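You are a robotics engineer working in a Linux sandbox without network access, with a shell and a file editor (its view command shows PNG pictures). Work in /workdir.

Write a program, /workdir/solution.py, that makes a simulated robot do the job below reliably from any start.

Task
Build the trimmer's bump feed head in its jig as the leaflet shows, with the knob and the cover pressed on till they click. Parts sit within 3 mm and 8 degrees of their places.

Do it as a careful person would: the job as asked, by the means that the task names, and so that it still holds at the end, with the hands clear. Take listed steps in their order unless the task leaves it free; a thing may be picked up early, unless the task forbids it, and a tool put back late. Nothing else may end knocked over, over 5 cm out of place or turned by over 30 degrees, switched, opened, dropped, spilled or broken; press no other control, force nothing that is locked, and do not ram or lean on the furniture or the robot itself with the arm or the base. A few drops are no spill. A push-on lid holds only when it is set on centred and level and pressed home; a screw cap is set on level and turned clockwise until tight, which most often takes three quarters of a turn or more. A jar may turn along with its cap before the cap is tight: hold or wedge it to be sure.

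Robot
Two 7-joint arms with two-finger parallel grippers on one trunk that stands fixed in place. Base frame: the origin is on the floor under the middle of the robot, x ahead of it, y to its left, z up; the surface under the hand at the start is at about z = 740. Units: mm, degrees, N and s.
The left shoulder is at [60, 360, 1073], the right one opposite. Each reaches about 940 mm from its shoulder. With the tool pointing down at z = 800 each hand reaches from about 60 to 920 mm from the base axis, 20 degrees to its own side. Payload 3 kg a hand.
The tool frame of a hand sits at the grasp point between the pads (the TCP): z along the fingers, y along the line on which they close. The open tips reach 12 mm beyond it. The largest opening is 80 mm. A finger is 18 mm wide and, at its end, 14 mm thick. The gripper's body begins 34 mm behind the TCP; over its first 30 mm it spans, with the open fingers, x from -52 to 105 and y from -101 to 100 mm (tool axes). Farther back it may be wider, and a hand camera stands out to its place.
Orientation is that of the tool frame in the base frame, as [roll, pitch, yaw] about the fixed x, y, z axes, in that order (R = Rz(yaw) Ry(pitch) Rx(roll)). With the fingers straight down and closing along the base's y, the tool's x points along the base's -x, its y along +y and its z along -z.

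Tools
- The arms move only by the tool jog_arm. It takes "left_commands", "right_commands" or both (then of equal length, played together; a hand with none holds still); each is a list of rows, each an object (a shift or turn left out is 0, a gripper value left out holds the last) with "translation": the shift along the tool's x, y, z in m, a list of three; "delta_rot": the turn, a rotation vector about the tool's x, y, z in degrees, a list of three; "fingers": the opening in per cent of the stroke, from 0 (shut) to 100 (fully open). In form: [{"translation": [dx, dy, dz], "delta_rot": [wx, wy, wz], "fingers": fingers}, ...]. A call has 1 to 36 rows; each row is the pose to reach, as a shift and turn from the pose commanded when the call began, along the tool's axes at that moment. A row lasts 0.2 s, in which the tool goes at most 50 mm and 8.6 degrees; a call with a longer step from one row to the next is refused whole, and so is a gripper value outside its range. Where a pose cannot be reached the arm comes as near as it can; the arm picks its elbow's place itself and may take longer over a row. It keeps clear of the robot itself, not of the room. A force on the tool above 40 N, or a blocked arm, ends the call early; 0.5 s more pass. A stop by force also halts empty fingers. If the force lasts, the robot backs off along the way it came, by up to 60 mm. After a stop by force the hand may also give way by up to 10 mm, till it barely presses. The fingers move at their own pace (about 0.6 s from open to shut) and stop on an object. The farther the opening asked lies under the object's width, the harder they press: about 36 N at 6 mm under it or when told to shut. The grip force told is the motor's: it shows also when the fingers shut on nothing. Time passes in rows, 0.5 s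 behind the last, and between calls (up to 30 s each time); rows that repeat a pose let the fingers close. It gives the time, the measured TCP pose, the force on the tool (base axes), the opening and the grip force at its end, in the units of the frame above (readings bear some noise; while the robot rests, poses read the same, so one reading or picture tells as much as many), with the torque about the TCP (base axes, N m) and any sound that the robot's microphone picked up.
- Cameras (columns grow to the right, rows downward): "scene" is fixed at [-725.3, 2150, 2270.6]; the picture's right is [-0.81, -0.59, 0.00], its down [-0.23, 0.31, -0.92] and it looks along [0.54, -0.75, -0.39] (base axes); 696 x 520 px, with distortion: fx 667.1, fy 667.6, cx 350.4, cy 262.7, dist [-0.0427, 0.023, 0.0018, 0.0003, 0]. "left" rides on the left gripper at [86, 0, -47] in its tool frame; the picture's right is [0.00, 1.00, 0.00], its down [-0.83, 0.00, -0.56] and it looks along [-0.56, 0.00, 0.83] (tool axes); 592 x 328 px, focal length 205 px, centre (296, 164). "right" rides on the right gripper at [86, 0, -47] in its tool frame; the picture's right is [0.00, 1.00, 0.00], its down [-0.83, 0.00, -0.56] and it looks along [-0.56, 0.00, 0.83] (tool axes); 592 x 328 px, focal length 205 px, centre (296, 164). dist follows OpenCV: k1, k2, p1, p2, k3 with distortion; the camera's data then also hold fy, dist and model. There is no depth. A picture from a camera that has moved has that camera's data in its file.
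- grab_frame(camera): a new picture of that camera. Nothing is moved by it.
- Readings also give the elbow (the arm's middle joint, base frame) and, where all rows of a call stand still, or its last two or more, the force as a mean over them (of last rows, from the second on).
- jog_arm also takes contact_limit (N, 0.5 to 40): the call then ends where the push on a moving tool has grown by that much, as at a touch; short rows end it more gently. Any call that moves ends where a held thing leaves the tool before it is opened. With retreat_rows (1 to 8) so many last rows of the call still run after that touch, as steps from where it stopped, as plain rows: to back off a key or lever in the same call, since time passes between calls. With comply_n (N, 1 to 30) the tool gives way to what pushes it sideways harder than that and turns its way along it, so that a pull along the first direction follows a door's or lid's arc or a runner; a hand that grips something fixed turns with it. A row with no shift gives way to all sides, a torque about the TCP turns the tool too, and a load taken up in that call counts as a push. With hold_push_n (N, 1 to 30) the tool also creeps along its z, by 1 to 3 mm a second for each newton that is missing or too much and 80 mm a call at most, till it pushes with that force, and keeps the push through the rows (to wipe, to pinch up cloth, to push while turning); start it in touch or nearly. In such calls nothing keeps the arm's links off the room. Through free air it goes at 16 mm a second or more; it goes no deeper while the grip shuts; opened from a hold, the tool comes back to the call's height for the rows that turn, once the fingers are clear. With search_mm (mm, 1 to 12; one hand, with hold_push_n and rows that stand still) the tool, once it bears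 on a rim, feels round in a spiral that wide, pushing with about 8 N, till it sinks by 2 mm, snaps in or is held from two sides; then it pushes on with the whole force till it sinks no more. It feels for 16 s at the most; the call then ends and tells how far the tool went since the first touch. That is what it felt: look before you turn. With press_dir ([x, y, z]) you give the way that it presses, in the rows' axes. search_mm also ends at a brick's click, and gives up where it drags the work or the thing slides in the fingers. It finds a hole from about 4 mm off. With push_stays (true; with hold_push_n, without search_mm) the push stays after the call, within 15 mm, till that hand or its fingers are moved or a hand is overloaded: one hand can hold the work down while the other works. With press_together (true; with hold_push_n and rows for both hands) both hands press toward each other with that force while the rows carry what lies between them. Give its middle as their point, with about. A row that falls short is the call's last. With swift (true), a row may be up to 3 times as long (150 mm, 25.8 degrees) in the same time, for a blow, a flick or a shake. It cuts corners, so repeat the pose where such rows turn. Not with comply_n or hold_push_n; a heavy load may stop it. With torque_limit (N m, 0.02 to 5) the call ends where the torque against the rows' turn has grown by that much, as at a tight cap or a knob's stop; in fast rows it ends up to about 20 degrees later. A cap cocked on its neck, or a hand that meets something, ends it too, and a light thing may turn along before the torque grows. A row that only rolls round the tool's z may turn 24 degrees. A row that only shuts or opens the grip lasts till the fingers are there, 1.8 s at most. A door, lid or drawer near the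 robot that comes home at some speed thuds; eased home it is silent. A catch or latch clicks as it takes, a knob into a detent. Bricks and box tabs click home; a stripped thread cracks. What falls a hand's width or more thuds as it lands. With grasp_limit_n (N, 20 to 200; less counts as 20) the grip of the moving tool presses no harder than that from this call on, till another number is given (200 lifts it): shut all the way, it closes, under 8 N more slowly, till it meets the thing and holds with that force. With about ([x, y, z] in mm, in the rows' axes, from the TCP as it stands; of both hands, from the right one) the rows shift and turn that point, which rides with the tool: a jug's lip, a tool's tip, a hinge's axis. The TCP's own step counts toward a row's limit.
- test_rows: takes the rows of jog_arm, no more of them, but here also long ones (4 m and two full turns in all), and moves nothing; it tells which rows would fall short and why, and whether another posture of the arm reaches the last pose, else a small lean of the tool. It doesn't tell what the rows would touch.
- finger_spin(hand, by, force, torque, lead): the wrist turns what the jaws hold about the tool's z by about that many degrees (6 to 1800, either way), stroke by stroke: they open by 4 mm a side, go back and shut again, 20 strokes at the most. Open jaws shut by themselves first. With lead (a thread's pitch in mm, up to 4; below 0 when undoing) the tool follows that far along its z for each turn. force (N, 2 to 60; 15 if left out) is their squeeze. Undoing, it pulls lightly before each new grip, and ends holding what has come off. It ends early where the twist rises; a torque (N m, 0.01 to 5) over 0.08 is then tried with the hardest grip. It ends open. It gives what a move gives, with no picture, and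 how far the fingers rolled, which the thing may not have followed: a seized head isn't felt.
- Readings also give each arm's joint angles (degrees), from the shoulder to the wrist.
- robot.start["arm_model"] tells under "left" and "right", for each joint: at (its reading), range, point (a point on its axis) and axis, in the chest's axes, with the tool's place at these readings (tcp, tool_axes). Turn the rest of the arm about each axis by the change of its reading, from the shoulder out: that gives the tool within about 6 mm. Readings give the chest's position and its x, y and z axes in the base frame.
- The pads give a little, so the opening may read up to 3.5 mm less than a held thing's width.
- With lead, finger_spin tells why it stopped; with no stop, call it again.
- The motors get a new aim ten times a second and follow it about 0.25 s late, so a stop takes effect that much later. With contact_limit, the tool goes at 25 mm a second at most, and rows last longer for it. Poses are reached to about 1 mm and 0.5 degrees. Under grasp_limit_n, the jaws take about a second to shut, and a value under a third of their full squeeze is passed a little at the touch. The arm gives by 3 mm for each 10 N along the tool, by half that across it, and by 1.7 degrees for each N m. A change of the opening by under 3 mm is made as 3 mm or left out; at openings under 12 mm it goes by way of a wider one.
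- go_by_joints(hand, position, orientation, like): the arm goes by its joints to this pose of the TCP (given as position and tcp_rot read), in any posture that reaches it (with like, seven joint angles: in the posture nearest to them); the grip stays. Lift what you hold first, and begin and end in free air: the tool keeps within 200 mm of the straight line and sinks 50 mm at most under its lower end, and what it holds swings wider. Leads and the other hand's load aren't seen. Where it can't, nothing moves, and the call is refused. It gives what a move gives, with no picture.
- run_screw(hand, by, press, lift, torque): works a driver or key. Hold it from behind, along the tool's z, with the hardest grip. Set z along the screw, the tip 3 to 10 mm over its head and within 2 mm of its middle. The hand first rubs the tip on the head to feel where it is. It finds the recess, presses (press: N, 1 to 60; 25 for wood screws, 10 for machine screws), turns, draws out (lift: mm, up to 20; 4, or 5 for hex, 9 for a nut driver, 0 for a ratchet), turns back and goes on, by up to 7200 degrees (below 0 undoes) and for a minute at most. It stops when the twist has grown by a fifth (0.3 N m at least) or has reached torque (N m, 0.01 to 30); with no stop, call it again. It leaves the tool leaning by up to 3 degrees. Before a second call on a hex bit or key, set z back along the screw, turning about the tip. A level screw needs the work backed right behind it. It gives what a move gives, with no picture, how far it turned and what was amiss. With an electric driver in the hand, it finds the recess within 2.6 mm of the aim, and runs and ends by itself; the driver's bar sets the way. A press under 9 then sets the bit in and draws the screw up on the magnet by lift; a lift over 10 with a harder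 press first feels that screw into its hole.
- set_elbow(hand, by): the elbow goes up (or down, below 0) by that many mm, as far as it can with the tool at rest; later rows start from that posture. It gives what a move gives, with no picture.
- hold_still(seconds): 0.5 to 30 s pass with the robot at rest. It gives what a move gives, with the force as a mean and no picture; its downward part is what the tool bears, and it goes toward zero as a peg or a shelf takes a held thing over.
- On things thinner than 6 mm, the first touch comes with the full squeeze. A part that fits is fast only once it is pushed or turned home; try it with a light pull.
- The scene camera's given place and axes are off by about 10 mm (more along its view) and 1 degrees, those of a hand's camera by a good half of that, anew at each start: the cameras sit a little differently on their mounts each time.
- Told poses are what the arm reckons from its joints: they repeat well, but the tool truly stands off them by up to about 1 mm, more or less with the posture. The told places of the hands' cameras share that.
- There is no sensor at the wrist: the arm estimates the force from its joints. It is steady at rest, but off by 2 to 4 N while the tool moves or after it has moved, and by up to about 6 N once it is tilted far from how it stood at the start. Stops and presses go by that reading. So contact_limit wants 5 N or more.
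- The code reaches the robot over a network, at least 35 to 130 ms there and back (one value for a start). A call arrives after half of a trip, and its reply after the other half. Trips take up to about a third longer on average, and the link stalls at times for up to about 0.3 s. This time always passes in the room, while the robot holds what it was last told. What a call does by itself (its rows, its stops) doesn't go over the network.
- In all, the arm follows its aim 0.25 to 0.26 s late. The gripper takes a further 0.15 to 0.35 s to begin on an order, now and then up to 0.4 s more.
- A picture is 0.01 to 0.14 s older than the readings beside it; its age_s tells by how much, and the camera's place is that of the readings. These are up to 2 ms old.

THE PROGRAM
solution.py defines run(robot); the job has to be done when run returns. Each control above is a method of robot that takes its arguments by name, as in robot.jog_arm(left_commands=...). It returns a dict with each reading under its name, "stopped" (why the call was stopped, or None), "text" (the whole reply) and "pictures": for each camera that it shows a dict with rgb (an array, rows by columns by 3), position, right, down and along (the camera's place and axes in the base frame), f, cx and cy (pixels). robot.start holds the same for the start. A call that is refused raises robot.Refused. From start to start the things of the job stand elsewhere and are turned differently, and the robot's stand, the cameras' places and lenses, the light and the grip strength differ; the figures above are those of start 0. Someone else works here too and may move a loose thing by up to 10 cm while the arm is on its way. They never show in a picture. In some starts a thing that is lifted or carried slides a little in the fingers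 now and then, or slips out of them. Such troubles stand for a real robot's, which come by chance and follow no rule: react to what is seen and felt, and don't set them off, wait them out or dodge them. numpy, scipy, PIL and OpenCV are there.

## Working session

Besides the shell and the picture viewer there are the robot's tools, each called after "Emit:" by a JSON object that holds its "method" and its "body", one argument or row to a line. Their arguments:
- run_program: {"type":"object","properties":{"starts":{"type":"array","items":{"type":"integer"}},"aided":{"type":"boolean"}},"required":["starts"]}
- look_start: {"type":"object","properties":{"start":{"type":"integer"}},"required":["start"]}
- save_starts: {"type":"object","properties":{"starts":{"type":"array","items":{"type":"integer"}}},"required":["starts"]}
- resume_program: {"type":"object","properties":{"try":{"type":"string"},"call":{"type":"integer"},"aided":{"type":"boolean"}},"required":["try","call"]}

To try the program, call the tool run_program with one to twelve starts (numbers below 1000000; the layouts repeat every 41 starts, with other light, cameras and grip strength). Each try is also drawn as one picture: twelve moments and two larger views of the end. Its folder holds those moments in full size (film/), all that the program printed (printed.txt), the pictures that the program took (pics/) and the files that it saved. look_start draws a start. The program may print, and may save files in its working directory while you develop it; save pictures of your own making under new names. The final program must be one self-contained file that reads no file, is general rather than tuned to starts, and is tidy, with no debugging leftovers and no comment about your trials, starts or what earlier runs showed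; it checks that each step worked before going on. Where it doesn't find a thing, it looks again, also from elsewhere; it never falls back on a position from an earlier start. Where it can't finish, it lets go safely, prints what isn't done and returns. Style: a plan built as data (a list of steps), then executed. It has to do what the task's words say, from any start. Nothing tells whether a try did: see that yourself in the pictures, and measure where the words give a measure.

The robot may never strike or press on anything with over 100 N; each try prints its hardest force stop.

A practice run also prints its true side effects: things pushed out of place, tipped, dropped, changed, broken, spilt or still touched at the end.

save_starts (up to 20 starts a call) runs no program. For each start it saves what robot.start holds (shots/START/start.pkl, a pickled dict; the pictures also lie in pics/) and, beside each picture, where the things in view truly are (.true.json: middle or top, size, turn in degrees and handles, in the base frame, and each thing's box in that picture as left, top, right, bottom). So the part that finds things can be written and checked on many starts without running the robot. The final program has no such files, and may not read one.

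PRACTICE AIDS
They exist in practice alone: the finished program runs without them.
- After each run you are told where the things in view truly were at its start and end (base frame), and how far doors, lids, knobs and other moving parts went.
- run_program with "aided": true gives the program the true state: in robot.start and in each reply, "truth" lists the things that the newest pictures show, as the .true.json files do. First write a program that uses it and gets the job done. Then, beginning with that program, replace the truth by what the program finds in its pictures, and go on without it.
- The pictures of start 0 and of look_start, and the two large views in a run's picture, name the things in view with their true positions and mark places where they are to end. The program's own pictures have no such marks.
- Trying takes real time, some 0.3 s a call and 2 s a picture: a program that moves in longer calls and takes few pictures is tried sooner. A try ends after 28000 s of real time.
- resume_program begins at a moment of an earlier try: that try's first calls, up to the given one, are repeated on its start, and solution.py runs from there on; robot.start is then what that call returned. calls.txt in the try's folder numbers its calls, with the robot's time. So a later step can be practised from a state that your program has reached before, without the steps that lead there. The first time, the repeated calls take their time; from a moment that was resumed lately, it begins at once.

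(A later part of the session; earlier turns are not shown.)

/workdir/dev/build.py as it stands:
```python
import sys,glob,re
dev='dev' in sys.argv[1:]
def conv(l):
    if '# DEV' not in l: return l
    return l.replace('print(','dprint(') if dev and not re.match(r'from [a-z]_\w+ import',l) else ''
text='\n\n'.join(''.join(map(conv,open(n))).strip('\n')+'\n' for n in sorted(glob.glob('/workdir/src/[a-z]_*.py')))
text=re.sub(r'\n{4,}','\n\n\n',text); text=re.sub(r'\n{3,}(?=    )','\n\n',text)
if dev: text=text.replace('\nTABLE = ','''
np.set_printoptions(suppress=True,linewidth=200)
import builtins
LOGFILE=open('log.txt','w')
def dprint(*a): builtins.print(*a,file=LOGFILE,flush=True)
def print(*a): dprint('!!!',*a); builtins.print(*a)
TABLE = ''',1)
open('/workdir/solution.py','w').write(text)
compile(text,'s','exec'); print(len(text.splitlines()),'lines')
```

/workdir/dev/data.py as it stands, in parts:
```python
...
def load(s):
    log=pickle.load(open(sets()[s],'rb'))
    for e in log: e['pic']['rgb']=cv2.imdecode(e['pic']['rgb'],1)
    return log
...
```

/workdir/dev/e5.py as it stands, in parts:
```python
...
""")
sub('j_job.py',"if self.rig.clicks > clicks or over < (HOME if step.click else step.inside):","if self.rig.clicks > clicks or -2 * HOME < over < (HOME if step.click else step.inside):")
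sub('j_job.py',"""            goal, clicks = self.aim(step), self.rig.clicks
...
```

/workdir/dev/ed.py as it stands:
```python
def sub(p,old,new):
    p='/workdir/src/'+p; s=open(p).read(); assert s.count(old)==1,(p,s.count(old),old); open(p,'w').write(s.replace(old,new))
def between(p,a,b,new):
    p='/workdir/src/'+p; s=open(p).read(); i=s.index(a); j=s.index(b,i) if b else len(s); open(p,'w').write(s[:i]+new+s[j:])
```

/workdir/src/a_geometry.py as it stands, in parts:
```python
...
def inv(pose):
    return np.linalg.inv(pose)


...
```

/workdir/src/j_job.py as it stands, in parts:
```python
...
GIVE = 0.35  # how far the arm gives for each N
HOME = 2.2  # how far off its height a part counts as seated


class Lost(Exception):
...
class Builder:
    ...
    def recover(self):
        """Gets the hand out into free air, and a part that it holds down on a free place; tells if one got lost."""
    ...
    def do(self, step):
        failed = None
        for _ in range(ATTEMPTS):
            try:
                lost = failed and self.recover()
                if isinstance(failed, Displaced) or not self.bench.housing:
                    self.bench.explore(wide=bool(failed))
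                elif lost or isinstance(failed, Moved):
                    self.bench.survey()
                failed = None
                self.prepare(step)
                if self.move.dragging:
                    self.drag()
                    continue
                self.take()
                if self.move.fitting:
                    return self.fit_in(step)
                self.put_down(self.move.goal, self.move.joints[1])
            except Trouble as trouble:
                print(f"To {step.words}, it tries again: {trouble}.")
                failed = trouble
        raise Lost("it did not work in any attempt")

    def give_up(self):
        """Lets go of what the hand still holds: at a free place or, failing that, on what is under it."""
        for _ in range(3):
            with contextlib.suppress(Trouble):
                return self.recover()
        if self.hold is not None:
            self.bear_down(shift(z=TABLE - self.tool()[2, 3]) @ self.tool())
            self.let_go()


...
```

```bash
cd /workdir/dev && python3 - <<'E'
from ed import *
sub('j_job.py','''            except Trouble as trouble:
                print(f"To {step.words}, it tries again: {trouble}.")''','''            except FAILURES as trouble:
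                print(f"To {step.words}, it tries again: {trouble}.")''')
sub('j_job.py','''HOME = 2.2  # how far off its height a part counts as seated
''','''HOME = 2.2  # how far off its height a part counts as seated
FAILURES = (Trouble, ValueError, IndexError)  # the latter two come of pictures that leave nothing to measure
''')
sub('j_job.py','''    with contextlib.suppress(Trouble):
        if steps:
            builder.give_up()
''','''    with contextlib.suppress(*FAILURES):
        if steps:
            builder.give_up()
''')
sub('j_job.py','''            with contextlib.suppress(Trouble):
                return self.recover()''','''            with contextlib.suppress(*FAILURES):
                return self.recover()''')
E
cd /workdir && python3 dev/build.py && python3 dev/lint.py && tail -50 solution.py
```

```text
1934 lines
                self.rig.jog(self.side, self.tool() @ shift(z=-HOVER), 10)
        return lost

    def do(self, step):
        failed = None
        for _ in range(ATTEMPTS):
            try:
                lost = failed and self.recover()
                if isinstance(failed, Displaced) or not self.bench.housing:
                    self.bench.explore(wide=bool(failed))
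                elif lost or isinstance(failed, Moved):
                    self.bench.survey()
                failed = None
                self.prepare(step)
                if self.move.dragging:
                    self.drag()
                    continue
                self.take()
                if self.move.fitting:
                    return self.fit_in(step)
                self.put_down(self.move.goal, self.move.joints[1])
            except FAILURES as trouble:
                print(f"To {step.words}, it tries again: {trouble}.")
                failed = trouble
        raise Lost("it did not work in any attempt")

    def give_up(self):
        """Lets go of what the hand still holds: at a free place or, failing that, on what is under it."""
        for _ in range(3):
            with contextlib.suppress(*FAILURES):
                return self.recover()
        if self.hold is not None:
            self.bear_down(shift(z=TABLE - self.tool()[2, 3]) @ self.tool())
            self.let_go()


def run(robot):
    builder, steps = Builder(robot), list(PLAN)
    try:
        while steps:
            builder.do(steps[0])
            steps.pop(0)
    except Lost as trouble:
        print(f"Stopped: {trouble}. Not done: {'; '.join(step.words for step in steps)}.")
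    with contextlib.suppress(*FAILURES):
        if steps:
            builder.give_up()
    for side in SIDES:
        with contextlib.suppress(Trouble):
            builder.bench.park(side)
```

Emit:
{"method": "run_program", "body": {
  "starts": [3001]
}}

```text
start 3001: the program ran to its end; ended at 544 s after 318 calls; force stops 0; side effects: none; picture: runs/038_start3001/film.png
truly, at the start (base frame, mm): arbor bolt middle [582.0, -159.0, 760.0], turned -134.0 degrees; line eyelet middle [552.0, 30.0, 749.0], turned -88.0 degrees; line eyelet middle [571.0, -52.0, 763.0], turned -132.0 degrees; bump spring middle [512.0, 140.0, 753.0], turned -35.0 degrees; wound line spool middle [690.0, 183.0, 769.0], turned -43.0 degrees; bump knob middle [753.0, -132.0, 767.0], turned -84.0 degrees; trimmer head cover middle [573.0, -247.0, 760.0], turned 93.0 degrees; trimmer head housing middle [645.0, -70.0, 776.0], turned -90.0 degrees; trimmer head kit board middle [665.0, -70.0, 758.0], turned -90.0 degrees; orange t-shirt middle [634.0, -472.0, 777.0], its own corners (two of the hem, then the upper outer ends) [[562.0, -471.0, 741.0], [633.0, -458.0, 742.0], [686.0, -561.0, 741.0], [585.0, -398.0, 742.0]], the middle of its top edge [723.0, -483.0, 745.0], 18% lying open; bump feed head leaflet middle [905.0, -49.0, 873.0], turned -90.0 degrees
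truly, at the end (base frame, mm): line eyelet middle [644.0, -114.0, 789.0], turned -91.0 degrees; line eyelet middle [646.0, -26.0, 789.0], turned -91.0 degrees; wound line spool middle [645.0, -70.0, 792.0], turned -47.0 degrees; bump knob middle [645.0, -70.0, 809.0], turned -125.0 degrees; trimmer head cover middle [645.0, -70.0, 799.0], turned 89.0 degrees; orange t-shirt middle [634.0, -472.0, 777.0], its own corners (two of the hem, then the upper outer ends) [[562.0, -471.0, 741.0], [633.0, -458.0, 742.0], [686.0, -561.0, 741.0], [585.0, -398.0, 742.0]], the middle of its top edge [723.0, -483.0, 745.0], 18% lying open; trimmer head housing middle [645.0, -70.0, 776.0], turned -91.0 degrees; trimmer head kit board middle [665.0, -70.0, 758.0], turned -90.0 degrees
```

View /workdir/runs/038_start3001/film.png

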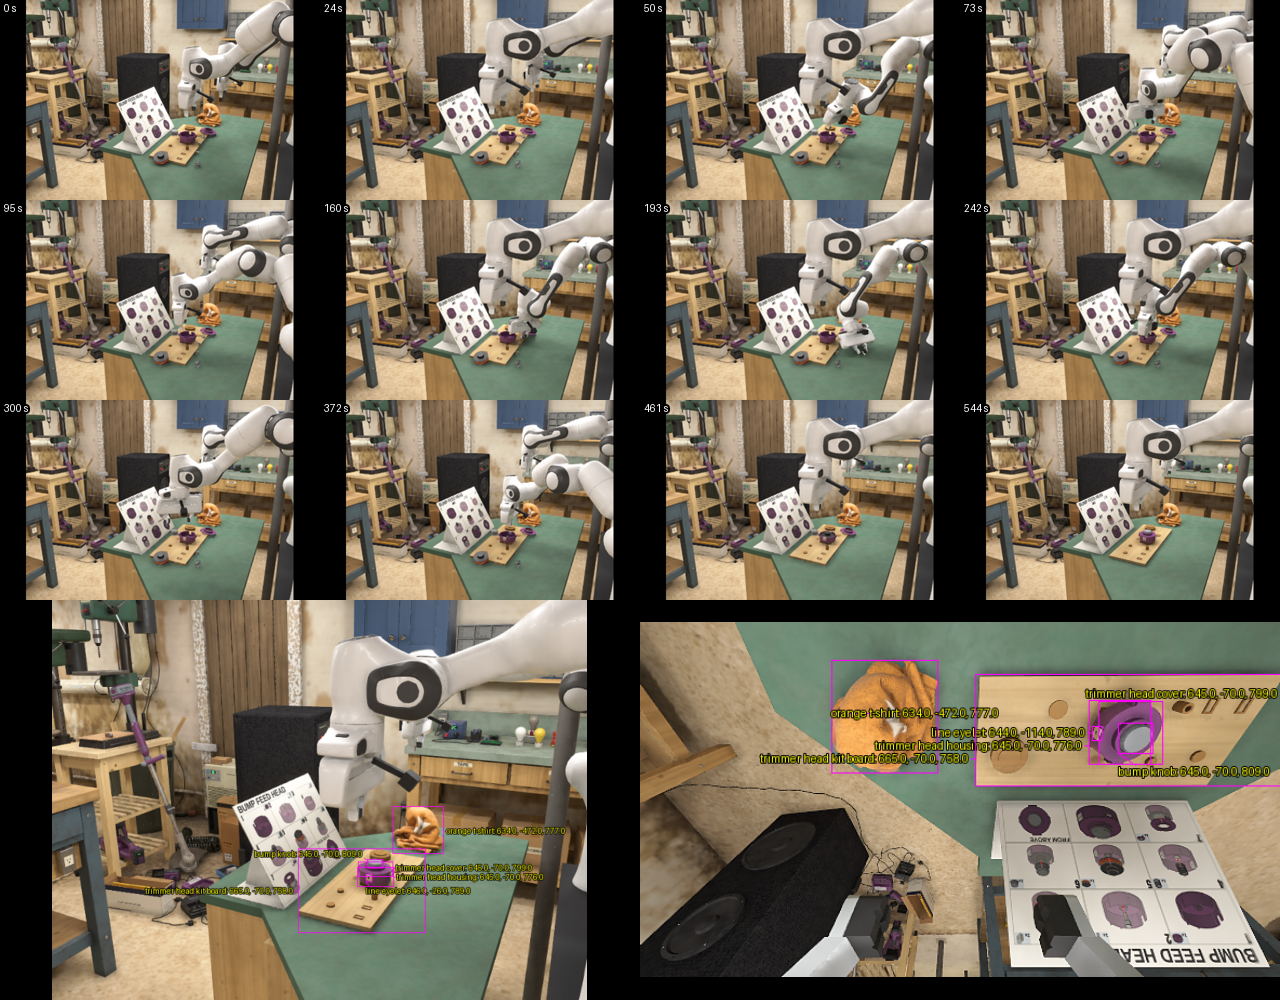

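```bash
cd /workdir && ls runs/038_start3001 runs/038_start3001/pics | head -40; cat runs/038_start3001/printed.txt; grep -c . runs/038_start3001/calls.txt
```

```text
runs/038_start3001:
calls.txt
film
film.png
pics
printed.txt
solution.py

runs/038_start3001/pics:
000_left.json
000_left.png
000_right.json
000_right.png
000_scene.json
000_scene.png
012_left.json
012_left.png
014_left.json
014_left.png
018_right.json
018_right.png
022_right.json
022_right.png
026_right.json
026_right.png
028_right.json
028_right.png
032_right.json
032_right.png
035_right.json
035_right.png
039_right.json
039_right.png
041_right.json
041_right.png
044_right.json
044_right.png
046_right.json
046_right.png
049_right.json
318
```

Emit:
{"method": "run_program", "body": {
  "starts": [2994,2995,2996,2997,2998,2999,3000,3002,3004,3013,3027,3034]
}}

```text
start 2994: the program ran to its end; ended at 494 s after 296 calls; force stops 0; side effects: none; picture: runs/039_start2994/film.png
truly, at the start (base frame, mm): arbor bolt middle [647.0, 53.0, 746.0], turned 178.0 degrees; line eyelet middle [773.0, -74.0, 763.0], turned -125.0 degrees; line eyelet middle [765.0, 137.0, 763.0], turned 90.0 degrees; bump spring middle [628.0, -30.0, 753.0], turned 173.0 degrees; wound line spool middle [813.0, 286.0, 768.0], turned -111.0 degrees; bump knob middle [689.0, -108.0, 767.0], turned 78.0 degrees; trimmer head cover middle [795.0, -150.0, 769.0], turned -90.0 degrees; orange t-shirt middle [734.0, -372.0, 777.0], its own corners (two of the hem, then the upper outer ends) [[663.0, -371.0, 741.0], [733.0, -358.0, 742.0], [786.0, -461.0, 741.0], [685.0, -298.0, 742.0]], the middle of its top edge [823.0, -383.0, 745.0], 18% lying open; trimmer head housing middle [745.0, 30.0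, 776.0], turned -90.0 degrees; trimmer head kit board middle [765.0, 30.0, 758.0], turned -90.0 degrees
truly, at the end (base frame, mm): line eyelet middle [745.0, -14.0, 789.0], turned -89.0 degrees; bump spring middle [746.0, 30.0, 783.0], turned -165.0 degrees; wound line spool middle [746.0, 30.0, 792.0], turned -146.0 degrees; bump knob middle [746.0, 30.0, 809.0], turned 78.0 degrees; trimmer head cover middle [745.0, 30.0, 799.0], turned -89.0 degrees; orange t-shirt middle [734.0, -372.0, 777.0], its own corners (two of the hem, then the upper outer ends) [[663.0, -371.0, 741.0], [733.0, -358.0, 742.0], [786.0, -461.0, 741.0], [685.0, -298.0, 742.0]], the middle of its top edge [823.0, -383.0, 745.0], 18% lying open

start 2995: the program ran to its end; ended at 508 s after 291 calls; force stops 0; side effects: none; picture: runs/039_start2995/film.png
truly, at the start (base frame, mm): arbor bolt middle [802.0, -120.0, 770.0], turned -169.0 degrees; line eyelet middle [655.0, -38.0, 749.0], turned -80.0 degrees; line eyelet middle [738.0, 155.0, 763.0], turned 71.0 degrees; bump spring middle [894.0, 126.0, 752.0], turned 94.0 degrees; wound line spool middle [634.0, 151.0, 766.0], turned 6.0 degrees; bump knob middle [643.0, -167.0, 761.0], turned -40.0 degrees; trimmer head cover middle [795.0, -200.0, 769.0], turned -90.0 degrees; trimmer head housing middle [745.0, -20.0, 776.0], turned -90.0 degrees; trimmer head kit board middle [765.0, -20.0, 758.0], turned -90.0 degrees; orange t-shirt middle [734.0, -422.0, 777.0], its own corners (two of the hem, then the upper outer ends) [[662.0, -421.0, 741.0], [733.0, -408.0, 742.0], [786.0, -511.0, 741.0], [685.0, -348.0, 742.0]], the middle of its top edge [823.0, -433.0, 745.0], 18% lying open
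truly, at the end (base frame, mm): line eyelet middle [746.0, -64.0, 789.0], turned -90.0 degrees; line eyelet middle [745.0, 24.0, 789.0], turned 90.0 degrees; wound line spool middle [745.0, -19.0, 792.0], turned 127.0 degrees; bump knob middle [745.0, -19.0, 809.0], turned 22.0 degrees; trimmer head cover middle [745.0, -20.0, 799.0], turned -90.0 degrees; orange t-shirt middle [734.0, -422.0, 777.0], its own corners (two of the hem, then the upper outer ends) [[662.0, -421.0, 741.0], [733.0, -408.0, 742.0], [786.0, -511.0, 741.0], [685.0, -348.0, 742.0]], the middle of its top edge [823.0, -433.0, 745.0], 18% lying open

start 2996: the program ran to its end; ended at 507 s after 285 calls; force stops 0; side effects: none; picture: runs/039_start2996/film.png
truly, at the start (base frame, mm): arbor bolt middle [779.0, 132.0, 756.0], turned -47.0 degrees; line eyelet middle [662.0, 169.0, 763.0], turned 111.0 degrees; line eyelet middle [751.0, 84.0, 763.0], turned -171.0 degrees; bump spring middle [526.0, -43.0, 753.0], turned -174.0 degrees; wound line spool middle [516.0, 122.0, 758.0], turned -137.0 degrees; bump knob middle [590.0, -281.0, 767.0], turned -127.0 degrees; trimmer head cover middle [695.0, -250.0, 769.0], turned -90.0 degrees; trimmer head housing middle [645.0, -70.0, 776.0], turned -90.0 degrees; trimmer head kit board middle [665.0, -70.0, 758.0], turned -90.0 degrees; orange t-shirt middle [634.0, -472.0, 777.0], its own corners (two of the hem, then the upper outer ends) [[562.0, -471.0, 741.0], [633.0, -458.0, 742.0], [686.0, -561.0, 741.0], [585.0, -398.0, 742.0]], the middle of its top edge [723.0, -483.0, 745.0], 18% lying open; bump feed head leaflet middle [904.0, -47.0, 873.0], turned -90.0 degrees
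truly, at the end (base frame, mm): line eyelet middle [646.0, -114.0, 789.0], turned 90.0 degrees; line eyelet middle [645.0, -26.0, 789.0], turned -90.0 degrees; bump spring middle [646.0, -69.0, 783.0], turned 162.0 degrees; wound line spool middle [646.0, -70.0, 792.0], turned 24.0 degrees; bump knob middle [646.0, -70.0, 809.0], turned 153.0 degrees; trimmer head cover middle [645.0, -70.0, 799.0], turned 90.0 degrees; orange t-shirt middle [634.0, -472.0, 777.0], its own corners (two of the hem, then the upper outer ends) [[562.0, -471.0, 741.0], [633.0, -458.0, 742.0], [686.0, -561.0, 741.0], [585.0, -398.0, 742.0]], the middle of its top edge [723.0, -483.0, 745.0], 18% lying open; trimmer head housing middle [645.0, -70.0, 776.0], turned -90.0 degrees; trimmer head kit board middle [665.0, -70.0, 758.0], turned -90.0 degrees

start 2997: the program ran to its end; ended at 589 s after 342 calls; force stops 0; side effects: none; picture: runs/039_start2997/film.png
truly, at the start (base frame, mm): arbor bolt middle [789.0, 15.0, 756.0], turned 79.0 degrees; line eyelet middle [665.0, -172.0, 763.0], turned -69.0 degrees; line eyelet middle [540.0, -157.0, 763.0], turned -162.0 degrees; bump spring middle [718.0, 109.0, 767.0], turned -8.0 degrees; wound line spool middle [600.0, -210.0, 772.0], turned 90.0 degrees; bump knob middle [758.0, -238.0, 761.0], turned -51.0 degrees; trimmer head cover middle [573.0, 219.0, 756.0], turned -84.0 degrees; orange t-shirt middle [666.0, 372.0, 777.0], its own corners (two of the hem, then the upper outer ends) [[737.0, 371.0, 741.0], [667.0, 358.0, 742.0], [614.0, 461.0, 741.0], [715.0, 297.0, 742.0]], the middle of its top edge [577.0, 383.0, 745.0], 18% lying open; trimmer head housing middle [655.0, -30.0, 776.0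], turned 90.0 degrees; trimmer head kit board middle [635.0, -30.0, 758.0], turned 90.0 degrees; bump feed head leaflet middle [362.0, -29.0, 873.0], turned 97.0 degrees
truly, at the end (base frame, mm): line eyelet middle [653.0, 13.0, 789.0], turned 90.0 degrees; line eyelet middle [652.0, -75.0, 789.0], turned 89.0 degrees; wound line spool middle [653.0, -30.0, 792.0], turned 130.0 degrees; bump knob middle [653.0, -30.0, 809.0], turned -49.0 degrees; trimmer head cover middle [652.0, -31.0, 799.0], turned 88.0 degrees; orange t-shirt middle [666.0, 372.0, 777.0], its own corners (two of the hem, then the upper outer ends) [[737.0, 371.0, 741.0], [667.0, 358.0, 742.0], [614.0, 461.0, 741.0], [715.0, 297.0, 742.0]], the middle of its top edge [577.0, 383.0, 745.0], 18% lying open

start 2998: the program ran to its end; ended at 611 s after 366 calls; force stops 0; side effects: none; picture: runs/039_start2998/film.png
truly, at the start (base frame, mm): arbor bolt middle [691.0, -203.0, 770.0], turned -38.0 degrees; line eyelet middle [542.0, -158.0, 744.0], turned 150.0 degrees; line eyelet middle [576.0, 137.0, 763.0], turned 46.0 degrees; bump spring middle [804.0, 64.0, 752.0], turned -99.0 degrees; wound line spool middle [745.0, 186.0, 768.0], turned 7.0 degrees; bump knob middle [526.0, 15.0, 753.0], turned 84.0 degrees; trimmer head cover middle [715.0, -325.0, 755.0], turned -89.0 degrees; orange t-shirt middle [634.0, -472.0, 777.0], its own corners (two of the hem, then the upper outer ends) [[563.0, -471.0, 741.0], [633.0, -458.0, 742.0], [686.0, -561.0, 741.0], [585.0, -397.0, 742.0]], the middle of its top edge [723.0, -483.0, 745.0], 18% lying open; trimmer head housing middle [645.0, -70.0, 776.0], turned -90.0 degrees; trimmer head kit board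 middle [665.0, -70.0, 758.0], turned -90.0 degrees
truly, at the end (base frame, mm): line eyelet middle [645.0, -26.0, 789.0], turned -91.0 degrees; line eyelet middle [644.0, -114.0, 789.0], turned 90.0 degrees; wound line spool middle [644.0, -71.0, 792.0], turned 132.0 degrees; bump knob middle [644.0, -71.0, 809.0], turned 120.0 degrees; trimmer head cover middle [644.0, -70.0, 799.0], turned 89.0 degrees; orange t-shirt middle [634.0, -472.0, 777.0], its own corners (two of the hem, then the upper outer ends) [[563.0, -471.0, 741.0], [633.0, -458.0, 742.0], [686.0, -561.0, 741.0], [585.0, -397.0, 742.0]], the middle of its top edge [723.0, -483.0, 745.0], 18% lying open; trimmer head housing middle [644.0, -70.0, 776.0], turned -91.0 degrees; trimmer head kit board middle [664.0, -70.0, 758.0], turned -90.0 degrees

start 2999: the program ran to its end; ended at 595 s after 376 calls; force stops 0; side effects: none; picture: runs/039_start2999/film.png
truly, at the start (base frame, mm): arbor bolt middle [563.0, 64.0, 756.0], turned 149.0 degrees; line eyelet middle [656.0, -1.0, 763.0], turned -165.0 degrees; line eyelet middle [596.0, 43.0, 749.0], turned 158.0 degrees; bump spring middle [569.0, -164.0, 753.0], turned 135.0 degrees; wound line spool middle [750.0, 110.0, 772.0], turned -90.0 degrees; bump knob middle [665.0, -175.0, 767.0], turned -90.0 degrees; trimmer head cover middle [745.0, -250.0, 769.0], turned -90.0 degrees; trimmer head housing middle [695.0, -70.0, 776.0], turned -90.0 degrees; trimmer head kit board middle [715.0, -70.0, 758.0], turned -90.0 degrees; orange t-shirt middle [684.0, -472.0, 777.0], its own corners (two of the hem, then the upper outer ends) [[612.0, -471.0, 741.0], [683.0, -458.0, 742.0], [736.0, -561.0, 741.0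], [635.0, -398.0, 742.0]], the middle of its top edge [773.0, -483.0, 745.0], 18% lying open
truly, at the end (base frame, mm): line eyelet middle [689.0, -27.0, 789.0], turned -89.0 degrees; line eyelet middle [690.0, -115.0, 789.0], turned 91.0 degrees; bump spring middle [690.0, -71.0, 783.0], turned 170.0 degrees; wound line spool middle [690.0, -71.0, 792.0], turned -50.0 degrees; bump knob middle [690.0, -71.0, 809.0], turned 153.0 degrees; trimmer head cover middle [689.0, -71.0, 799.0], turned -89.0 degrees; orange t-shirt middle [684.0, -472.0, 777.0], its own corners (two of the hem, then the upper outer ends) [[612.0, -471.0, 741.0], [683.0, -458.0, 742.0], [736.0, -561.0, 741.0], [635.0, -398.0, 742.0]], the middle of its top edge [773.0, -483.0, 745.0], 18% lying open; trimmer head housing middle [689.0, -71.0, 776.0], turned -89.0 degrees
To put the spring over the boss, it tries again: the spring does not go in.

start 3000: the program ran to its end; ended at 507 s after 294 calls; force stops 0; side effects: none; picture: runs/039_start3000/film.png
truly, at the start (base frame, mm): arbor bolt middle [780.0, -170.0, 770.0], turned -132.0 degrees; line eyelet middle [861.0, -127.0, 763.0], turned -121.0 degrees; line eyelet middle [623.0, -169.0, 749.0], turned -112.0 degrees; bump spring middle [618.0, -124.0, 753.0], turned -156.0 degrees; wound line spool middle [841.0, 187.0, 768.0], turned -5.0 degrees; bump knob middle [833.0, -298.0, 767.0], turned -85.0 degrees; trimmer head cover middle [720.0, -269.0, 763.0], turned 6.0 degrees; trimmer head housing middle [745.0, -70.0, 776.0], turned -90.0 degrees; trimmer head kit board middle [765.0, -70.0, 758.0], turned -90.0 degrees; orange t-shirt middle [734.0, -472.0, 777.0], its own corners (two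 of the hem, then the upper outer ends) [[662.0, -471.0, 741.0], [733.0, -458.0, 742.0], [786.0, -561.0, 741.0], [685.0, -398.0, 742.0]], the middle of its top edge [823.0, -483.0, 745.0], 18% lying open
truly, at the end (base frame, mm): line eyelet middle [745.0, -26.0, 789.0], turned -90.0 degrees; line eyelet middle [745.0, -114.0, 789.0], turned 90.0 degrees; bump spring middle [746.0, -70.0, 783.0], turned -102.0 degrees; wound line spool middle [746.0, -70.0, 792.0], turned -26.0 degrees; bump knob middle [746.0, -70.0, 809.0], turned -86.0 degrees; trimmer head cover middle [745.0, -70.0, 799.0], turned -89.0 degrees; orange t-shirt middle [734.0, -472.0, 777.0], its own corners (two of the hem, then the upper outer ends) [[662.0, -471.0, 741.0], [733.0, -458.0, 742.0], [786.0, -561.0, 741.0], [685.0, -398.0, 742.0]], the middle of its top edge [823.0, -483.0, 745.0], 18% lying open; trimmer head housing middle [745.0, -70.0, 776.0], turned -90.0 degrees

start 3002: the program ran to its end; ended at 479 s after 270 calls; force stops 0; side effects: none; picture: runs/039_start3002/film.png
truly, at the start (base frame, mm): arbor bolt middle [687.0, -183.0, 770.0], turned 176.0 degrees; line eyelet middle [801.0, 66.0, 749.0], turned 90.0 degrees; line eyelet middle [674.0, 10.0, 763.0], turned 47.0 degrees; bump spring middle [746.0, -237.0, 767.0], turned -13.0 degrees; wound line spool middle [534.0, 168.0, 766.0], turned 112.0 degrees; bump knob middle [546.0, 13.0, 762.0], turned 179.0 degrees; trimmer head cover middle [627.0, -301.0, 760.0], turned -39.0 degrees; orange t-shirt middle [634.0, -472.0, 777.0], its own corners (two of the hem, then the upper outer ends) [[563.0, -471.0, 741.0], [633.0, -458.0, 742.0], [686.0, -561.0, 741.0], [585.0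, -397.0, 742.0]], the middle of its top edge [723.0, -483.0, 745.0], 18% lying open; trimmer head housing middle [645.0, -70.0, 776.0], turned -90.0 degrees; trimmer head kit board middle [665.0, -70.0, 758.0], turned -90.0 degrees
truly, at the end (base frame, mm): line eyelet middle [644.0, -114.0, 789.0], turned 89.0 degrees; line eyelet middle [646.0, -26.0, 789.0], turned -91.0 degrees; wound line spool middle [646.0, -70.0, 792.0], turned -49.0 degrees; bump knob middle [646.0, -70.0, 809.0], turned -101.0 degrees; trimmer head cover middle [645.0, -70.0, 799.0], turned 89.0 degrees; orange t-shirt middle [634.0, -472.0, 777.0], its own corners (two of the hem, then the upper outer ends) [[563.0, -471.0, 741.0], [633.0, -458.0, 742.0], [686.0, -561.0, 741.0], [585.0, -397.0, 742.0]], the middle of its top edge [723.0, -483.0, 745.0], 18% lying open; trimmer head housing middle [645.0, -70.0, 776.0], turned -91.0 degrees; trimmer head kit board middle [665.0, -70.0, 758.0], turned -90.0 degrees

start 3004: the program ran to its end; ended at 769 s after 430 calls; force stops 0; side effects: none; picture: runs/039_start3004/film.png
truly, at the start (base frame, mm): arbor bolt middle [641.0, -178.0, 770.0], turned -62.0 degrees; line eyelet middle [841.0, 92.0, 744.0], turned -92.0 degrees; line eyelet middle [691.0, 88.0, 763.0], turned 167.0 degrees; bump spring middle [653.0, 213.0, 752.0], turned -9.0 degrees; wound line spool middle [750.0, 110.0, 772.0], turned -90.0 degrees; bump knob middle [596.0, 36.0, 761.0], turned -27.0 degrees; trimmer head cover middle [775.0, -188.0, 763.0], turned -74.0 degrees; orange t-shirt middle [684.0, -472.0, 777.0], its own corners (two of the hem, then the upper outer ends) [[613.0, -471.0, 741.0], [683.0, -458.0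, 742.0], [736.0, -561.0, 741.0], [635.0, -397.0, 742.0]], the middle of its top edge [773.0, -483.0, 745.0], 18% lying open; trimmer head housing middle [695.0, -70.0, 776.0], turned -90.0 degrees; trimmer head kit board middle [715.0, -70.0, 758.0], turned -90.0 degrees
truly, at the end (base frame, mm): line eyelet middle [695.0, -114.0, 789.0], turned -91.0 degrees; line eyelet middle [696.0, -26.0, 789.0], turned 89.0 degrees; wound line spool middle [696.0, -70.0, 792.0], turned 90.0 degrees; bump knob middle [696.0, -70.0, 809.0], turned 14.0 degrees; trimmer head cover middle [695.0, -70.0, 799.0], turned 89.0 degrees; orange t-shirt middle [684.0, -472.0, 777.0], its own corners (two of the hem, then the upper outer ends) [[613.0, -471.0, 741.0], [683.0, -458.0, 742.0], [736.0, -561.0, 741.0], [635.0, -397.0, 742.0]], the middle of its top edge [773.0, -483.0, 745.0], 18% lying open; trimmer head housing middle [695.0, -70.0, 776.0], turned -91.0 degrees
To put an eyelet into the left slot, it tries again: no grip is found for the eyelet.
To put an eyelet into the right slot, it tries again: no grip is found for the eyelet.
To put an eyelet into the right slot, it tries again: the left arm did not get where it was sent: stopped (left hand): the held thing left the tool; the commanded pose is now the measured one.

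start 3013: the program ran to its end; ended at 657 s after 359 calls; force stops 0; side effects: none; picture: runs/039_start3013/film.png
truly, at the start (base frame, mm): arbor bolt middle [572.0, -148.0, 756.0], turned 19.0 degrees; line eyelet middle [803.0, -143.0, 744.0], turned -11.0 degrees; line eyelet middle [697.0, -75.0, 763.0], turned -105.0 degrees; bump spring middle [658.0, 96.0, 767.0], turned 114.0 degrees; wound line spool middle [641.0, -211.0, 772.0], turned -178.0 degrees; bump knob middle [808.0, 129.0, 761.0], turned 34.0 degrees; trimmer head cover middle [655.0, 200.0, 769.0], turned 90.0 degrees; orange t-shirt middle [715.0, 422.0, 777.0], its own corners (two of the hem, then the upper outer ends) [[787.0, 421.0, 741.0], [717.0, 408.0, 742.0], [664.0, 511.0, 741.0], [765.0, 348.0, 742.0]], the middle of its top edge [627.0, 433.0, 745.0], 18% lying open; trimmer head housing middle [705.0, 20.0, 776.0], turned 90.0 degrees; bump feed head leaflet middle [436.0, 4.0, 873.0], turned 89.0 degrees; trimmer head kit board middle [685.0, 20.0, 758.0], turned 90.0 degrees
truly, at the end (base frame, mm): line eyelet middle [704.0, -25.0, 789.0], turned -90.0 degrees; line eyelet middle [704.0, 62.0, 789.0], turned -90.0 degrees; wound line spool middle [705.0, 18.0, 792.0], turned -59.0 degrees; bump knob middle [705.0, 18.0, 809.0], turned -125.0 degrees; trimmer head cover middle [704.0, 18.0, 799.0], turned 90.0 degrees; orange t-shirt middle [715.0, 422.0, 777.0], its own corners (two of the hem, then the upper outer ends) [[787.0, 421.0, 741.0], [717.0, 408.0, 742.0], [664.0, 511.0, 741.0], [765.0, 348.0, 742.0]], the middle of its top edge [627.0, 433.0, 745.0], 18% lying open

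start 3027: the program ran to its end; ended at 895 s after 497 calls; force stops 0; side effects: none; picture: runs/039_start3027/film.png
truly, at the start (base frame, mm): arbor bolt middle [605.0, 73.0, 770.0], turned -34.0 degrees; line eyelet middle [509.0, -259.0, 744.0], turned -92.0 degrees; line eyelet middle [511.0, -231.0, 744.0], turned -171.0 degrees; bump spring middle [653.0, 104.0, 767.0], turned 54.0 degrees; wound line spool middle [600.0, -210.0, 772.0], turned 90.0 degrees; bump knob middle [545.0, 45.0, 767.0], turned -33.0 degrees; trimmer head cover middle [679.0, 194.0, 760.0], turned -159.0 degrees; bump feed head leaflet middle [400.0, -45.0, 873.0], turned 90.0 degrees; orange t-shirt middle [666.0, 372.0, 777.0], its own corners (two of the hem, then the upper outer ends) [[737.0, 371.0, 741.0], [667.0, 358.0, 742.0], [614.0, 461.0, 741.0], [715.0, 297.0, 742.0]], the middle of its top edge [577.0, 383.0, 745.0], 18% lying open; trimmer head housing middle [655.0, -30.0, 776.0], turned 90.0 degrees; trimmer head kit board middle [635.0, -30.0, 758.0], turned 90.0 degrees
truly, at the end (base frame, mm): line eyelet middle [654.0, -73.0, 789.0], turned 90.0 degrees; line eyelet middle [654.0, 15.0, 789.0], turned -90.0 degrees; wound line spool middle [654.0, -29.0, 792.0], turned 133.0 degrees; bump knob middle [654.0, -29.0, 809.0], turned -74.0 degrees; trimmer head cover middle [654.0, -29.0, 799.0], turned 90.0 degrees; orange t-shirt middle [666.0, 372.0, 777.0], its own corners (two of the hem, then the upper outer ends) [[737.0, 371.0, 741.0], [667.0, 358.0, 742.0], [614.0, 461.0, 741.0], [715.0, 297.0, 742.0]], the middle of its top edge [577.0, 383.0, 745.0], 18% lying open
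To put an eyelet into the left slot, it tries again: no grip is found for the eyelet.
To put an eyelet into the right slot, it tries again: the right arm did not get where it was sent: stopped (right hand): the held thing left the tool; the commanded pose is now the measured one.
To put the spool in, it tries again: stopped in row 4 (right hand): the held thing left the tool; the commanded pose is now the measured one.

start 3034: the program ran to its end; ended at 589 s after 344 calls; force stops 0; side effects: none; picture: runs/039_start3034/film.png
truly, at the start (base frame, mm): arbor bolt middle [630.0, -133.0, 770.0], turned -96.0 degrees; line eyelet middle [747.0, -113.0, 763.0], turned 8.0 degrees; line eyelet middle [583.0, 160.0, 749.0], turned -136.0 degrees; bump spring middle [606.0, 242.0, 752.0], turned -147.0 degrees; wound line spool middle [576.0, 13.0, 758.0], turned 118.0 degrees; bump knob middle [632.0, -232.0, 767.0], turned -151.0 degrees; trimmer head cover middle [745.0, -200.0, 769.0], turned -90.0 degrees; trimmer head housing middle [695.0, -20.0, 776.0], turned -90.0 degrees; orange t-shirt middle [684.0, -422.0, 777.0], its own corners (two of the hem, then the upper outer ends) [[612.0, -421.0, 741.0], [683.0, -408.0, 742.0], [736.0, -511.0, 741.0], [635.0, -348.0, 742.0]], the middle of its top edge [773.0, -433.0, 745.0], 18% lying open; trimmer head kit board middle [715.0, -20.0, 758.0], turned -90.0 degrees
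truly, at the end (base frame, mm): line eyelet middle [694.0, 23.0, 789.0], turned 90.0 degrees; line eyelet middle [694.0, -65.0, 789.0], turned 90.0 degrees; wound line spool middle [694.0, -21.0, 792.0], turned 95.0 degrees; bump knob middle [694.0, -21.0, 809.0], turned 30.0 degrees; trimmer head cover middle [694.0, -21.0, 799.0], turned -90.0 degrees; orange t-shirt middle [684.0, -422.0, 777.0], its own corners (two of the hem, then the upper outer ends) [[612.0, -421.0, 741.0], [683.0, -408.0, 742.0], [736.0, -511.0, 741.0], [635.0, -348.0, 742.0]], the middle of its top edge [773.0, -433.0, 745.0], 18% lying open
To put the spool in, it tries again: the left arm did not get where it was sent: stopped (left hand): the held thing left the tool; the commanded pose is now the measured one.
```

```bash
cd /workdir && head -c 1500 runs/039_start2999/calls.txt; echo; grep -n -i -c "click\|snap" runs/039_*/calls.txt; cat dev/show.py | head -40; cat runs/039_start2999/pics/$(ls runs/039_start2999/pics | grep json | tail -1)
```

```text
1 1.3 s jog_arm
2 2.0 s jog_arm
3 4.1 s go_by_joints
4 6.7 s go_by_joints
5 9.1 s go_by_joints
6 10.4 s go_by_joints
7 11.7 s go_by_joints
8 13.1 s go_by_joints
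9 14.6 s go_by_joints
10 14.7 s grab_frame
11 16.9 s go_by_joints
12 17.0 s grab_frame
13 19.0 s go_by_joints
14 20.5 s go_by_joints
15 20.5 s grab_frame
16 22.8 s go_by_joints
17 24.3 s go_by_joints
18 24.3 s grab_frame
19 28.8 s go_by_joints
20 31.8 s go_by_joints
21 31.8 s grab_frame
22 33.8 s go_by_joints
23 33.9 s grab_frame
24 36.3 s go_by_joints
25 37.9 s go_by_joints
26 38.0 s grab_frame
27 39.7 s go_by_joints
28 41.4 s go_by_joints
29 41.5 s grab_frame
30 43.5 s go_by_joints
31 43.6 s grab_frame
32 45.5 s go_by_joints
33 47.4 s go_by_joints
34 47.4 s grab_frame
35 49.8 s go_by_joints
36 51.5 s go_by_joints
37 51.5 s grab_frame
38 53.7 s go_by_joints
39 53.8 s grab_frame
40 57.0 s go_by_joints
41 57.0 s grab_frame
42 59.2 s go_by_joints
43 59.3 s grab_frame
44 63.2 s go_by_joints
45 64.9 s go_by_joints
46 67.1 s go_by_joints
47 68.8 s go_by_joints
48 68.8 s grab_frame
49 72.1 s go_by_joints
50 72.2 s grab_frame
51 75.3 s go_by_joints
52 78.4 s go_by_joints
53 78.4 s grab_frame
54 81.1 s go_by_joints
55 83.7 s go_by_joints
56 83.8 s grab_frame
57 85.6 s go_by_joints
58 87.1 s go_by_joints
59 87.2 s grab_frame
60 89.0 s go_by_joints
61 89.0 s grab_frame
62 91.0 s go_by_joints
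63 91.1 s grab_frame
64 92.1 s go_by_joints
65 93.6 s go_by_joints
66 95.0 s go_by_joints
67 95.1 s grab_frame
68 99.1 s go_by_joints
69 9
runs/039_start2994/calls.txt:0
runs/039_start2995/calls.txt:0
runs/039_start2996/calls.txt:0
runs/039_start2997/calls.txt:0
runs/039_start2998/calls.txt:0
runs/039_start2999/calls.txt:0
runs/039_start3000/calls.txt:0
runs/039_start3002/calls.txt:0
runs/039_start3004/calls.txt:0
runs/039_start3013/calls.txt:0
runs/039_start3027/calls.txt:0
runs/039_start3034/calls.txt:0
from data import *
from j_job import *
def run_log(name):
    f=sorted(glob.glob(f'/workdir/runs/*{name}/data.pkl'))[-1]; log=pickle.load(open(f,'rb'))
    for e in log:
        e['pic']['rgb']=cv2.imdecode(e['pic']['rgb'],1); e['view']=View(e['pic'],e['tool'],e['gap'],e['mount'],e['gains'][e['side']])
    return log
def dots(v,sets,zoom=2):
    im=cv2.resize(np.clip(v.rgb,0,255).astype(np.uint8),None,fx=zoom,fy=zoom,interpolation=cv2.INTER_CUBIC)
    for solids,others,col in sets:
        for u in v.project(v.outline(solids,4,others)[0]):
            q=(u+.5)*zoom-.5; cv2.circle(im,(int(q[0]*4),int(q[1]*4)),4,col,-1,cv2.LINE_AA,2)
    return im
if __name__=='__main__':
    log=run_log(sys.argv[1]); ims=[]
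    for e in log:
        if any(e['tag'].startswith(t) for t in sys.argv[2].split(',')):
            v=e['view']; sets=[]
            if 'hold' in e and len(sys.argv)>3:
                k=KINDS[e['tag'].split()[1]]; part=placed(k.model,e['tool']@e['hold']); sets=[(part,[],(255,0,0)),(placed(HOUSING,e['housing']),part,(0,255,0))]
            im=dots(v,sets)[:,300:900].copy(); cv2.putText(im,e['tag'],(5,20),0,.7,(255,255,0),2); ims.append(im)
    sheet(ims[:6],3,'show')
{"position": [606.1, -95.1, 919.4], "right": [-0.2569, 0.9664, 0.0006], "down": [0.7983, 0.2118, 0.5637], "along": [0.5447, 0.1453, -0.826], "f": 205.3, "cx": 296.0, "cy": 164.0, "age_s": 0.03}
```

```bash
cd /workdir && cat > dev/check.py <<'E'
import sys,glob,json,numpy as np,cv2
sys.path.insert(0,'/workdir'); import solution as S
H={3001:(645,-70),2994:(745,30),2995:(745,-20),2996:(645,-70),2997:(655,-30),2998:(645,-70),2999:(693,-70),3000:(745,-70),3002:(645,-70),3004:(695,-70),3013:(705,20),3027:(655,-30),3034:(695,-20)}
tiles=[]
for s,h in H.items():
    d=sorted(glob.glob(f'/workdir/runs/*_start{s}'))[-1]; seq=[]
    for j in sorted(glob.glob(d+'/pics/*t.json')):
        c=json.load(open(j)); P=np.eye(4); P[:3,3]=c['position']; P[:3,:3]=np.c_[c['right'],c['down'],c['along']]
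        T=P@np.linalg.inv(S.CAMERA); r=np.hypot(*(T[:2,3]-h))
        seq.append((j,P,c,r,T[2,3],T[1,3]-h[1],T[0,3]-h[0]))
    eye=[k for k,e in enumerate(seq) if abs(abs(e[5])-44)<8 and abs(e[6])<16 and 815<e[4]<850]
    later=[e for e in seq[eye[-1]+1:] if e[3]<14 and 815<e[4]<900]
    print(s,len(eye),[(e[0][-14:-5],round(e[4])) for e in later])
    j,P,c=later[0][:3]; im=cv2.imread(j[:-4]+'png'); q=(np.r_[h,780]-P[:3,3])@P[:3,:3]; u=q[:2]/q[2]*c['f']+[c['cx'],c['cy']]
    t=cv2.resize(cv2.getRectSubPix(im,(210,190),(float(u[0]),float(u[1]))),None,fx=1.8,fy=1.8,interpolation=cv2.INTER_CUBIC); cv2.putText(t,str(s),(4,22),0,.8,(0,255,255),2); tiles.append(t)
while len(tiles)%5: tiles.append(0*tiles[0])
cv2.imwrite('/workdir/pics/check_inside.png',np.vstack([np.hstack(tiles[i:i+5]) for i in range(0,len(tiles),5)]))
E
python3 dev/check.py
```

```text
3001 2 [('/265_left', 844), ('/291_left', 856), ('320_right', 851), ('348_right', 873)]
2994 2 [('236_right', 846), ('/266_left', 856), ('296_right', 851), ('323_right', 872)]
2995 2 [('/230_left', 845), ('/262_left', 855), ('293_right', 852), ('319_right', 873)]
2996 2 [('221_right', 845), ('/252_left', 855), ('285_right', 853), ('313_right', 872)]
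2997 2 [('/274_left', 845), ('311_right', 857), ('337_right', 852), ('/372_left', 874)]
2998 2 [('/248_left', 844), ('/320_left', 856), ('/346_left', 852), ('399_right', 872)]
2999 3 [('219_right', 845), ('246_right', 846), ('272_right', 845), ('321_right', 845), ('/351_left', 855), ('380_right', 852), ('407_right', 873)]
3000 2 [('235_right', 845), ('/265_left', 857), ('295_right', 853), ('322_right', 873)]
3002 2 [('206_right', 845), ('/237_left', 857), ('/264_left', 851), ('297_right', 872)]
3004 3 [('/377_left', 844), ('/405_left', 855), ('/432_left', 851), ('464_right', 872)]
3013 2 [('/303_left', 845), ('333_right', 856), ('/364_left', 854), ('/390_left', 872)]
3027 3 [('/386_left', 844), ('470_right', 856), ('/501_left', 851), ('/529_left', 871)]
3034 2 [('/236_left', 845), ('/317_left', 856), ('348_right', 852), ('376_right', 872)]
```

View /workdir/pics/check_inside.png

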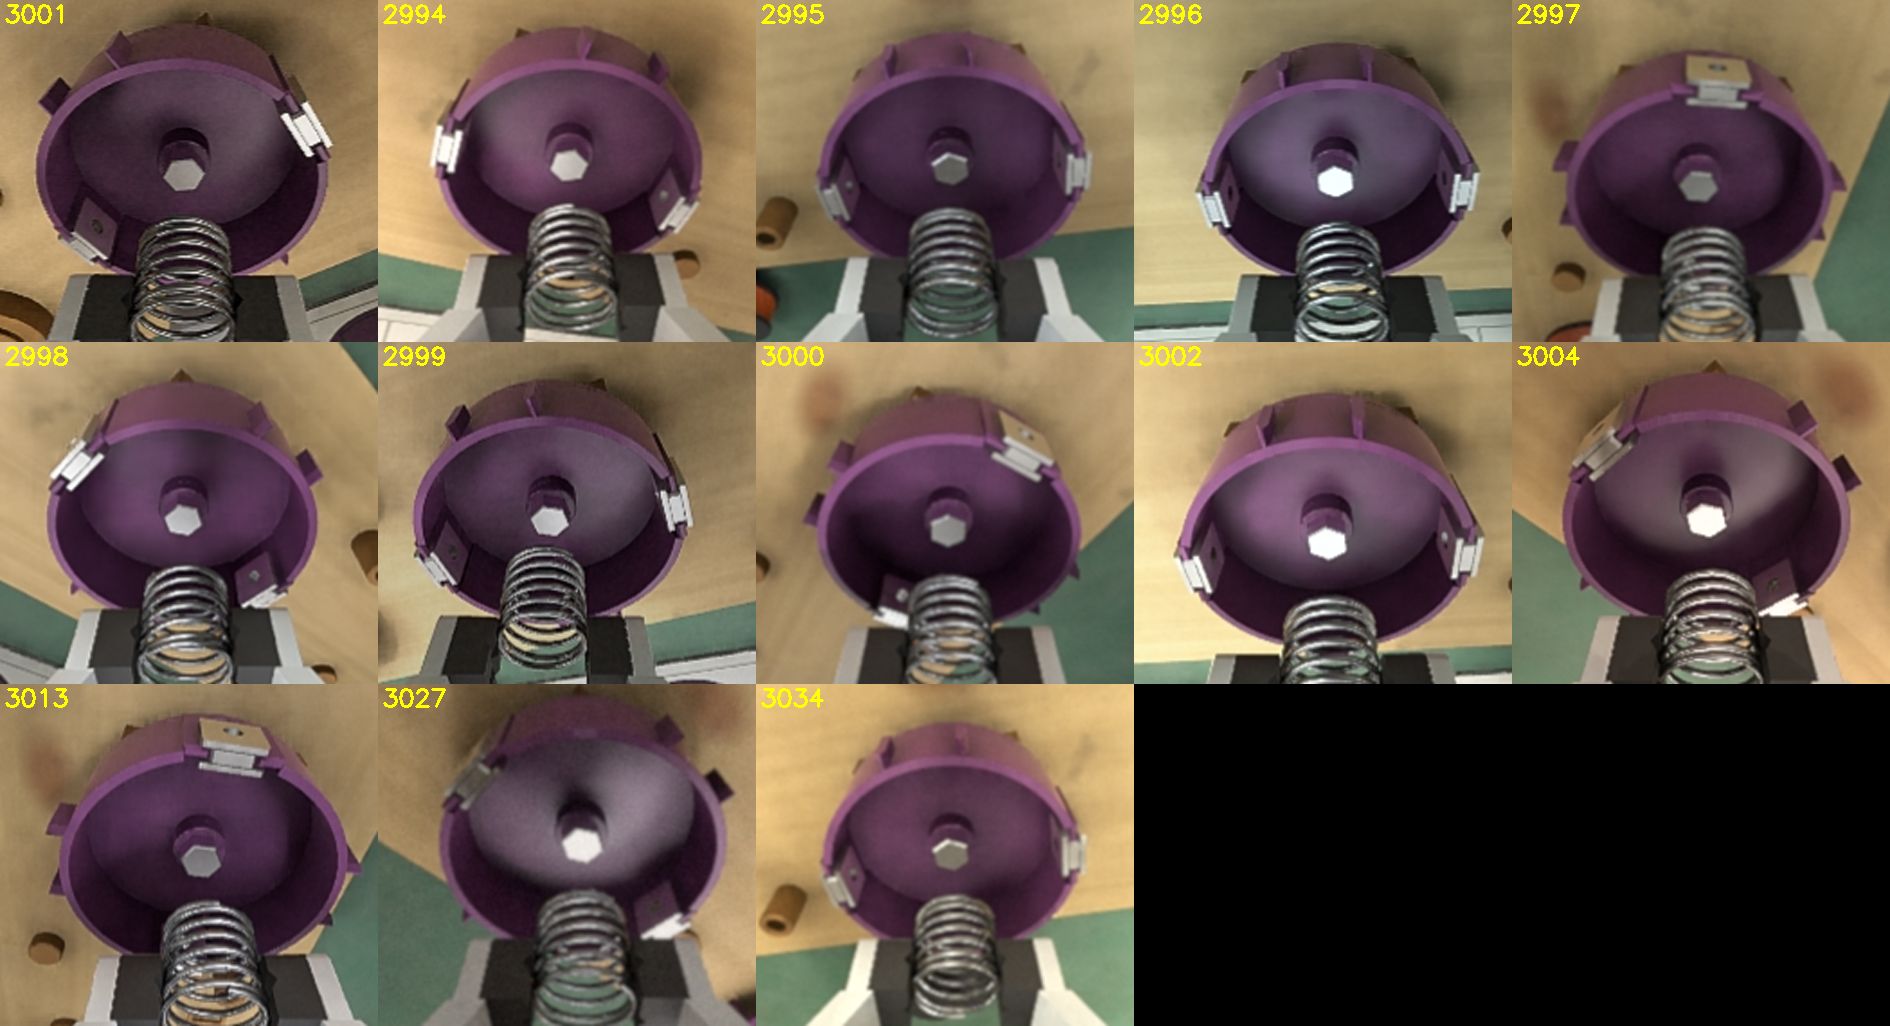

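```bash
cd /workdir && python3 - <<'E'
import cv2,glob,numpy as np
d='runs/039_start2999/pics/'
fs=sorted(f for f in glob.glob(d+'*.png') if 200<=int(f.split('/')[-1][:3])<=325); print([f.split('/')[-1] for f in fs])
ims=[]
for f in fs:
    im=cv2.imread(f)[:,146:446]; im=cv2.resize(im,None,fx=1.25,fy=1.25,interpolation=cv2.INTER_CUBIC); cv2.putText(im,f.split('/')[-1],(4,20),0,.7,(0,255,255),2); ims.append(im)
while len(ims)%5: ims.append(0*ims[0])
cv2.imwrite('pics/s2999.png',np.vstack([np.hstack(ims[i:i+5]) for i in range(0,len(ims),5)]))
E
sed -n 175,300p runs/039_start2999/calls.txt | awk '{printf "%s:%s ",$1,substr($4,1,4)}'
```

```text
['204_right.png', '206_right.png', '208_right.png', '211_right.png', '219_right.png', '246_right.png', '272_right.png', '306_right.png', '308_right.png', '310_right.png', '314_right.png', '321_right.png']
175:go_b 176:grab 177:go_b 178:grab 179:jog_ 180:go_b 181:grab 182:jog_ 183:jog_ 184:jog_ 185:jog_ 186:go_b 187:go_b 188:grab 189:jog_ 190:jog_ 191:jog_ 192:jog_ 193:jog_ 194:jog_ 195:jog_ 196:jog_ 197:jog_ 198:jog_ 199:jog_ 200:jog_ 201:jog_ 202:jog_ 203:jog_ 204:jog_ 205:jog_ 206:jog_ 207:jog_ 208:jog_ 209:jog_ 210:jog_ 211:jog_ 212:go_b 213:grab 214:jog_ 215:jog_ 216:jog_ 217:jog_ 218:jog_ 219:jog_ 220:jog_ 221:jog_ 222:jog_ 223:jog_ 224:jog_ 225:jog_ 226:jog_ 227:jog_ 228:jog_ 229:jog_ 230:jog_ 231:jog_ 232:jog_ 233:jog_ 234:jog_ 235:jog_ 236:jog_ 237:go_b 238:grab 239:jog_ 240:jog_ 241:jog_ 242:jog_ 243:jog_ 244:jog_ 245:jog_ 246:jog_ 247:jog_ 248:jog_ 249:jog_ 250:jog_ 251:jog_ 252:jog_ 253:jog_ 254:jog_ 255:jog_ 256:jog_ 257:jog_ 258:jog_ 259:jog_ 260:jog_ 261:jog_ 262:jog_ 263:go_b 264:jog_ 265:jog_ 266:jog_ 267:jog_ 268:jog_ 269:go_b 270:grab 271:go_b 272:grab 273:go_b 274:grab 275:jog_ 276:go_b 277:grab 278:jog_ 279:jog_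 280:jog_ 281:jog_ 282:go_b 283:go_b 284:grab 285:jog_ 286:jog_ 287:jog_ 288:jog_ 289:jog_ 290:jog_ 291:jog_ 292:jog_ 293:go_b 294:go_b 295:go_b 296:go_b 297:go_b 298:grab 299:go_b 300:grab 
```

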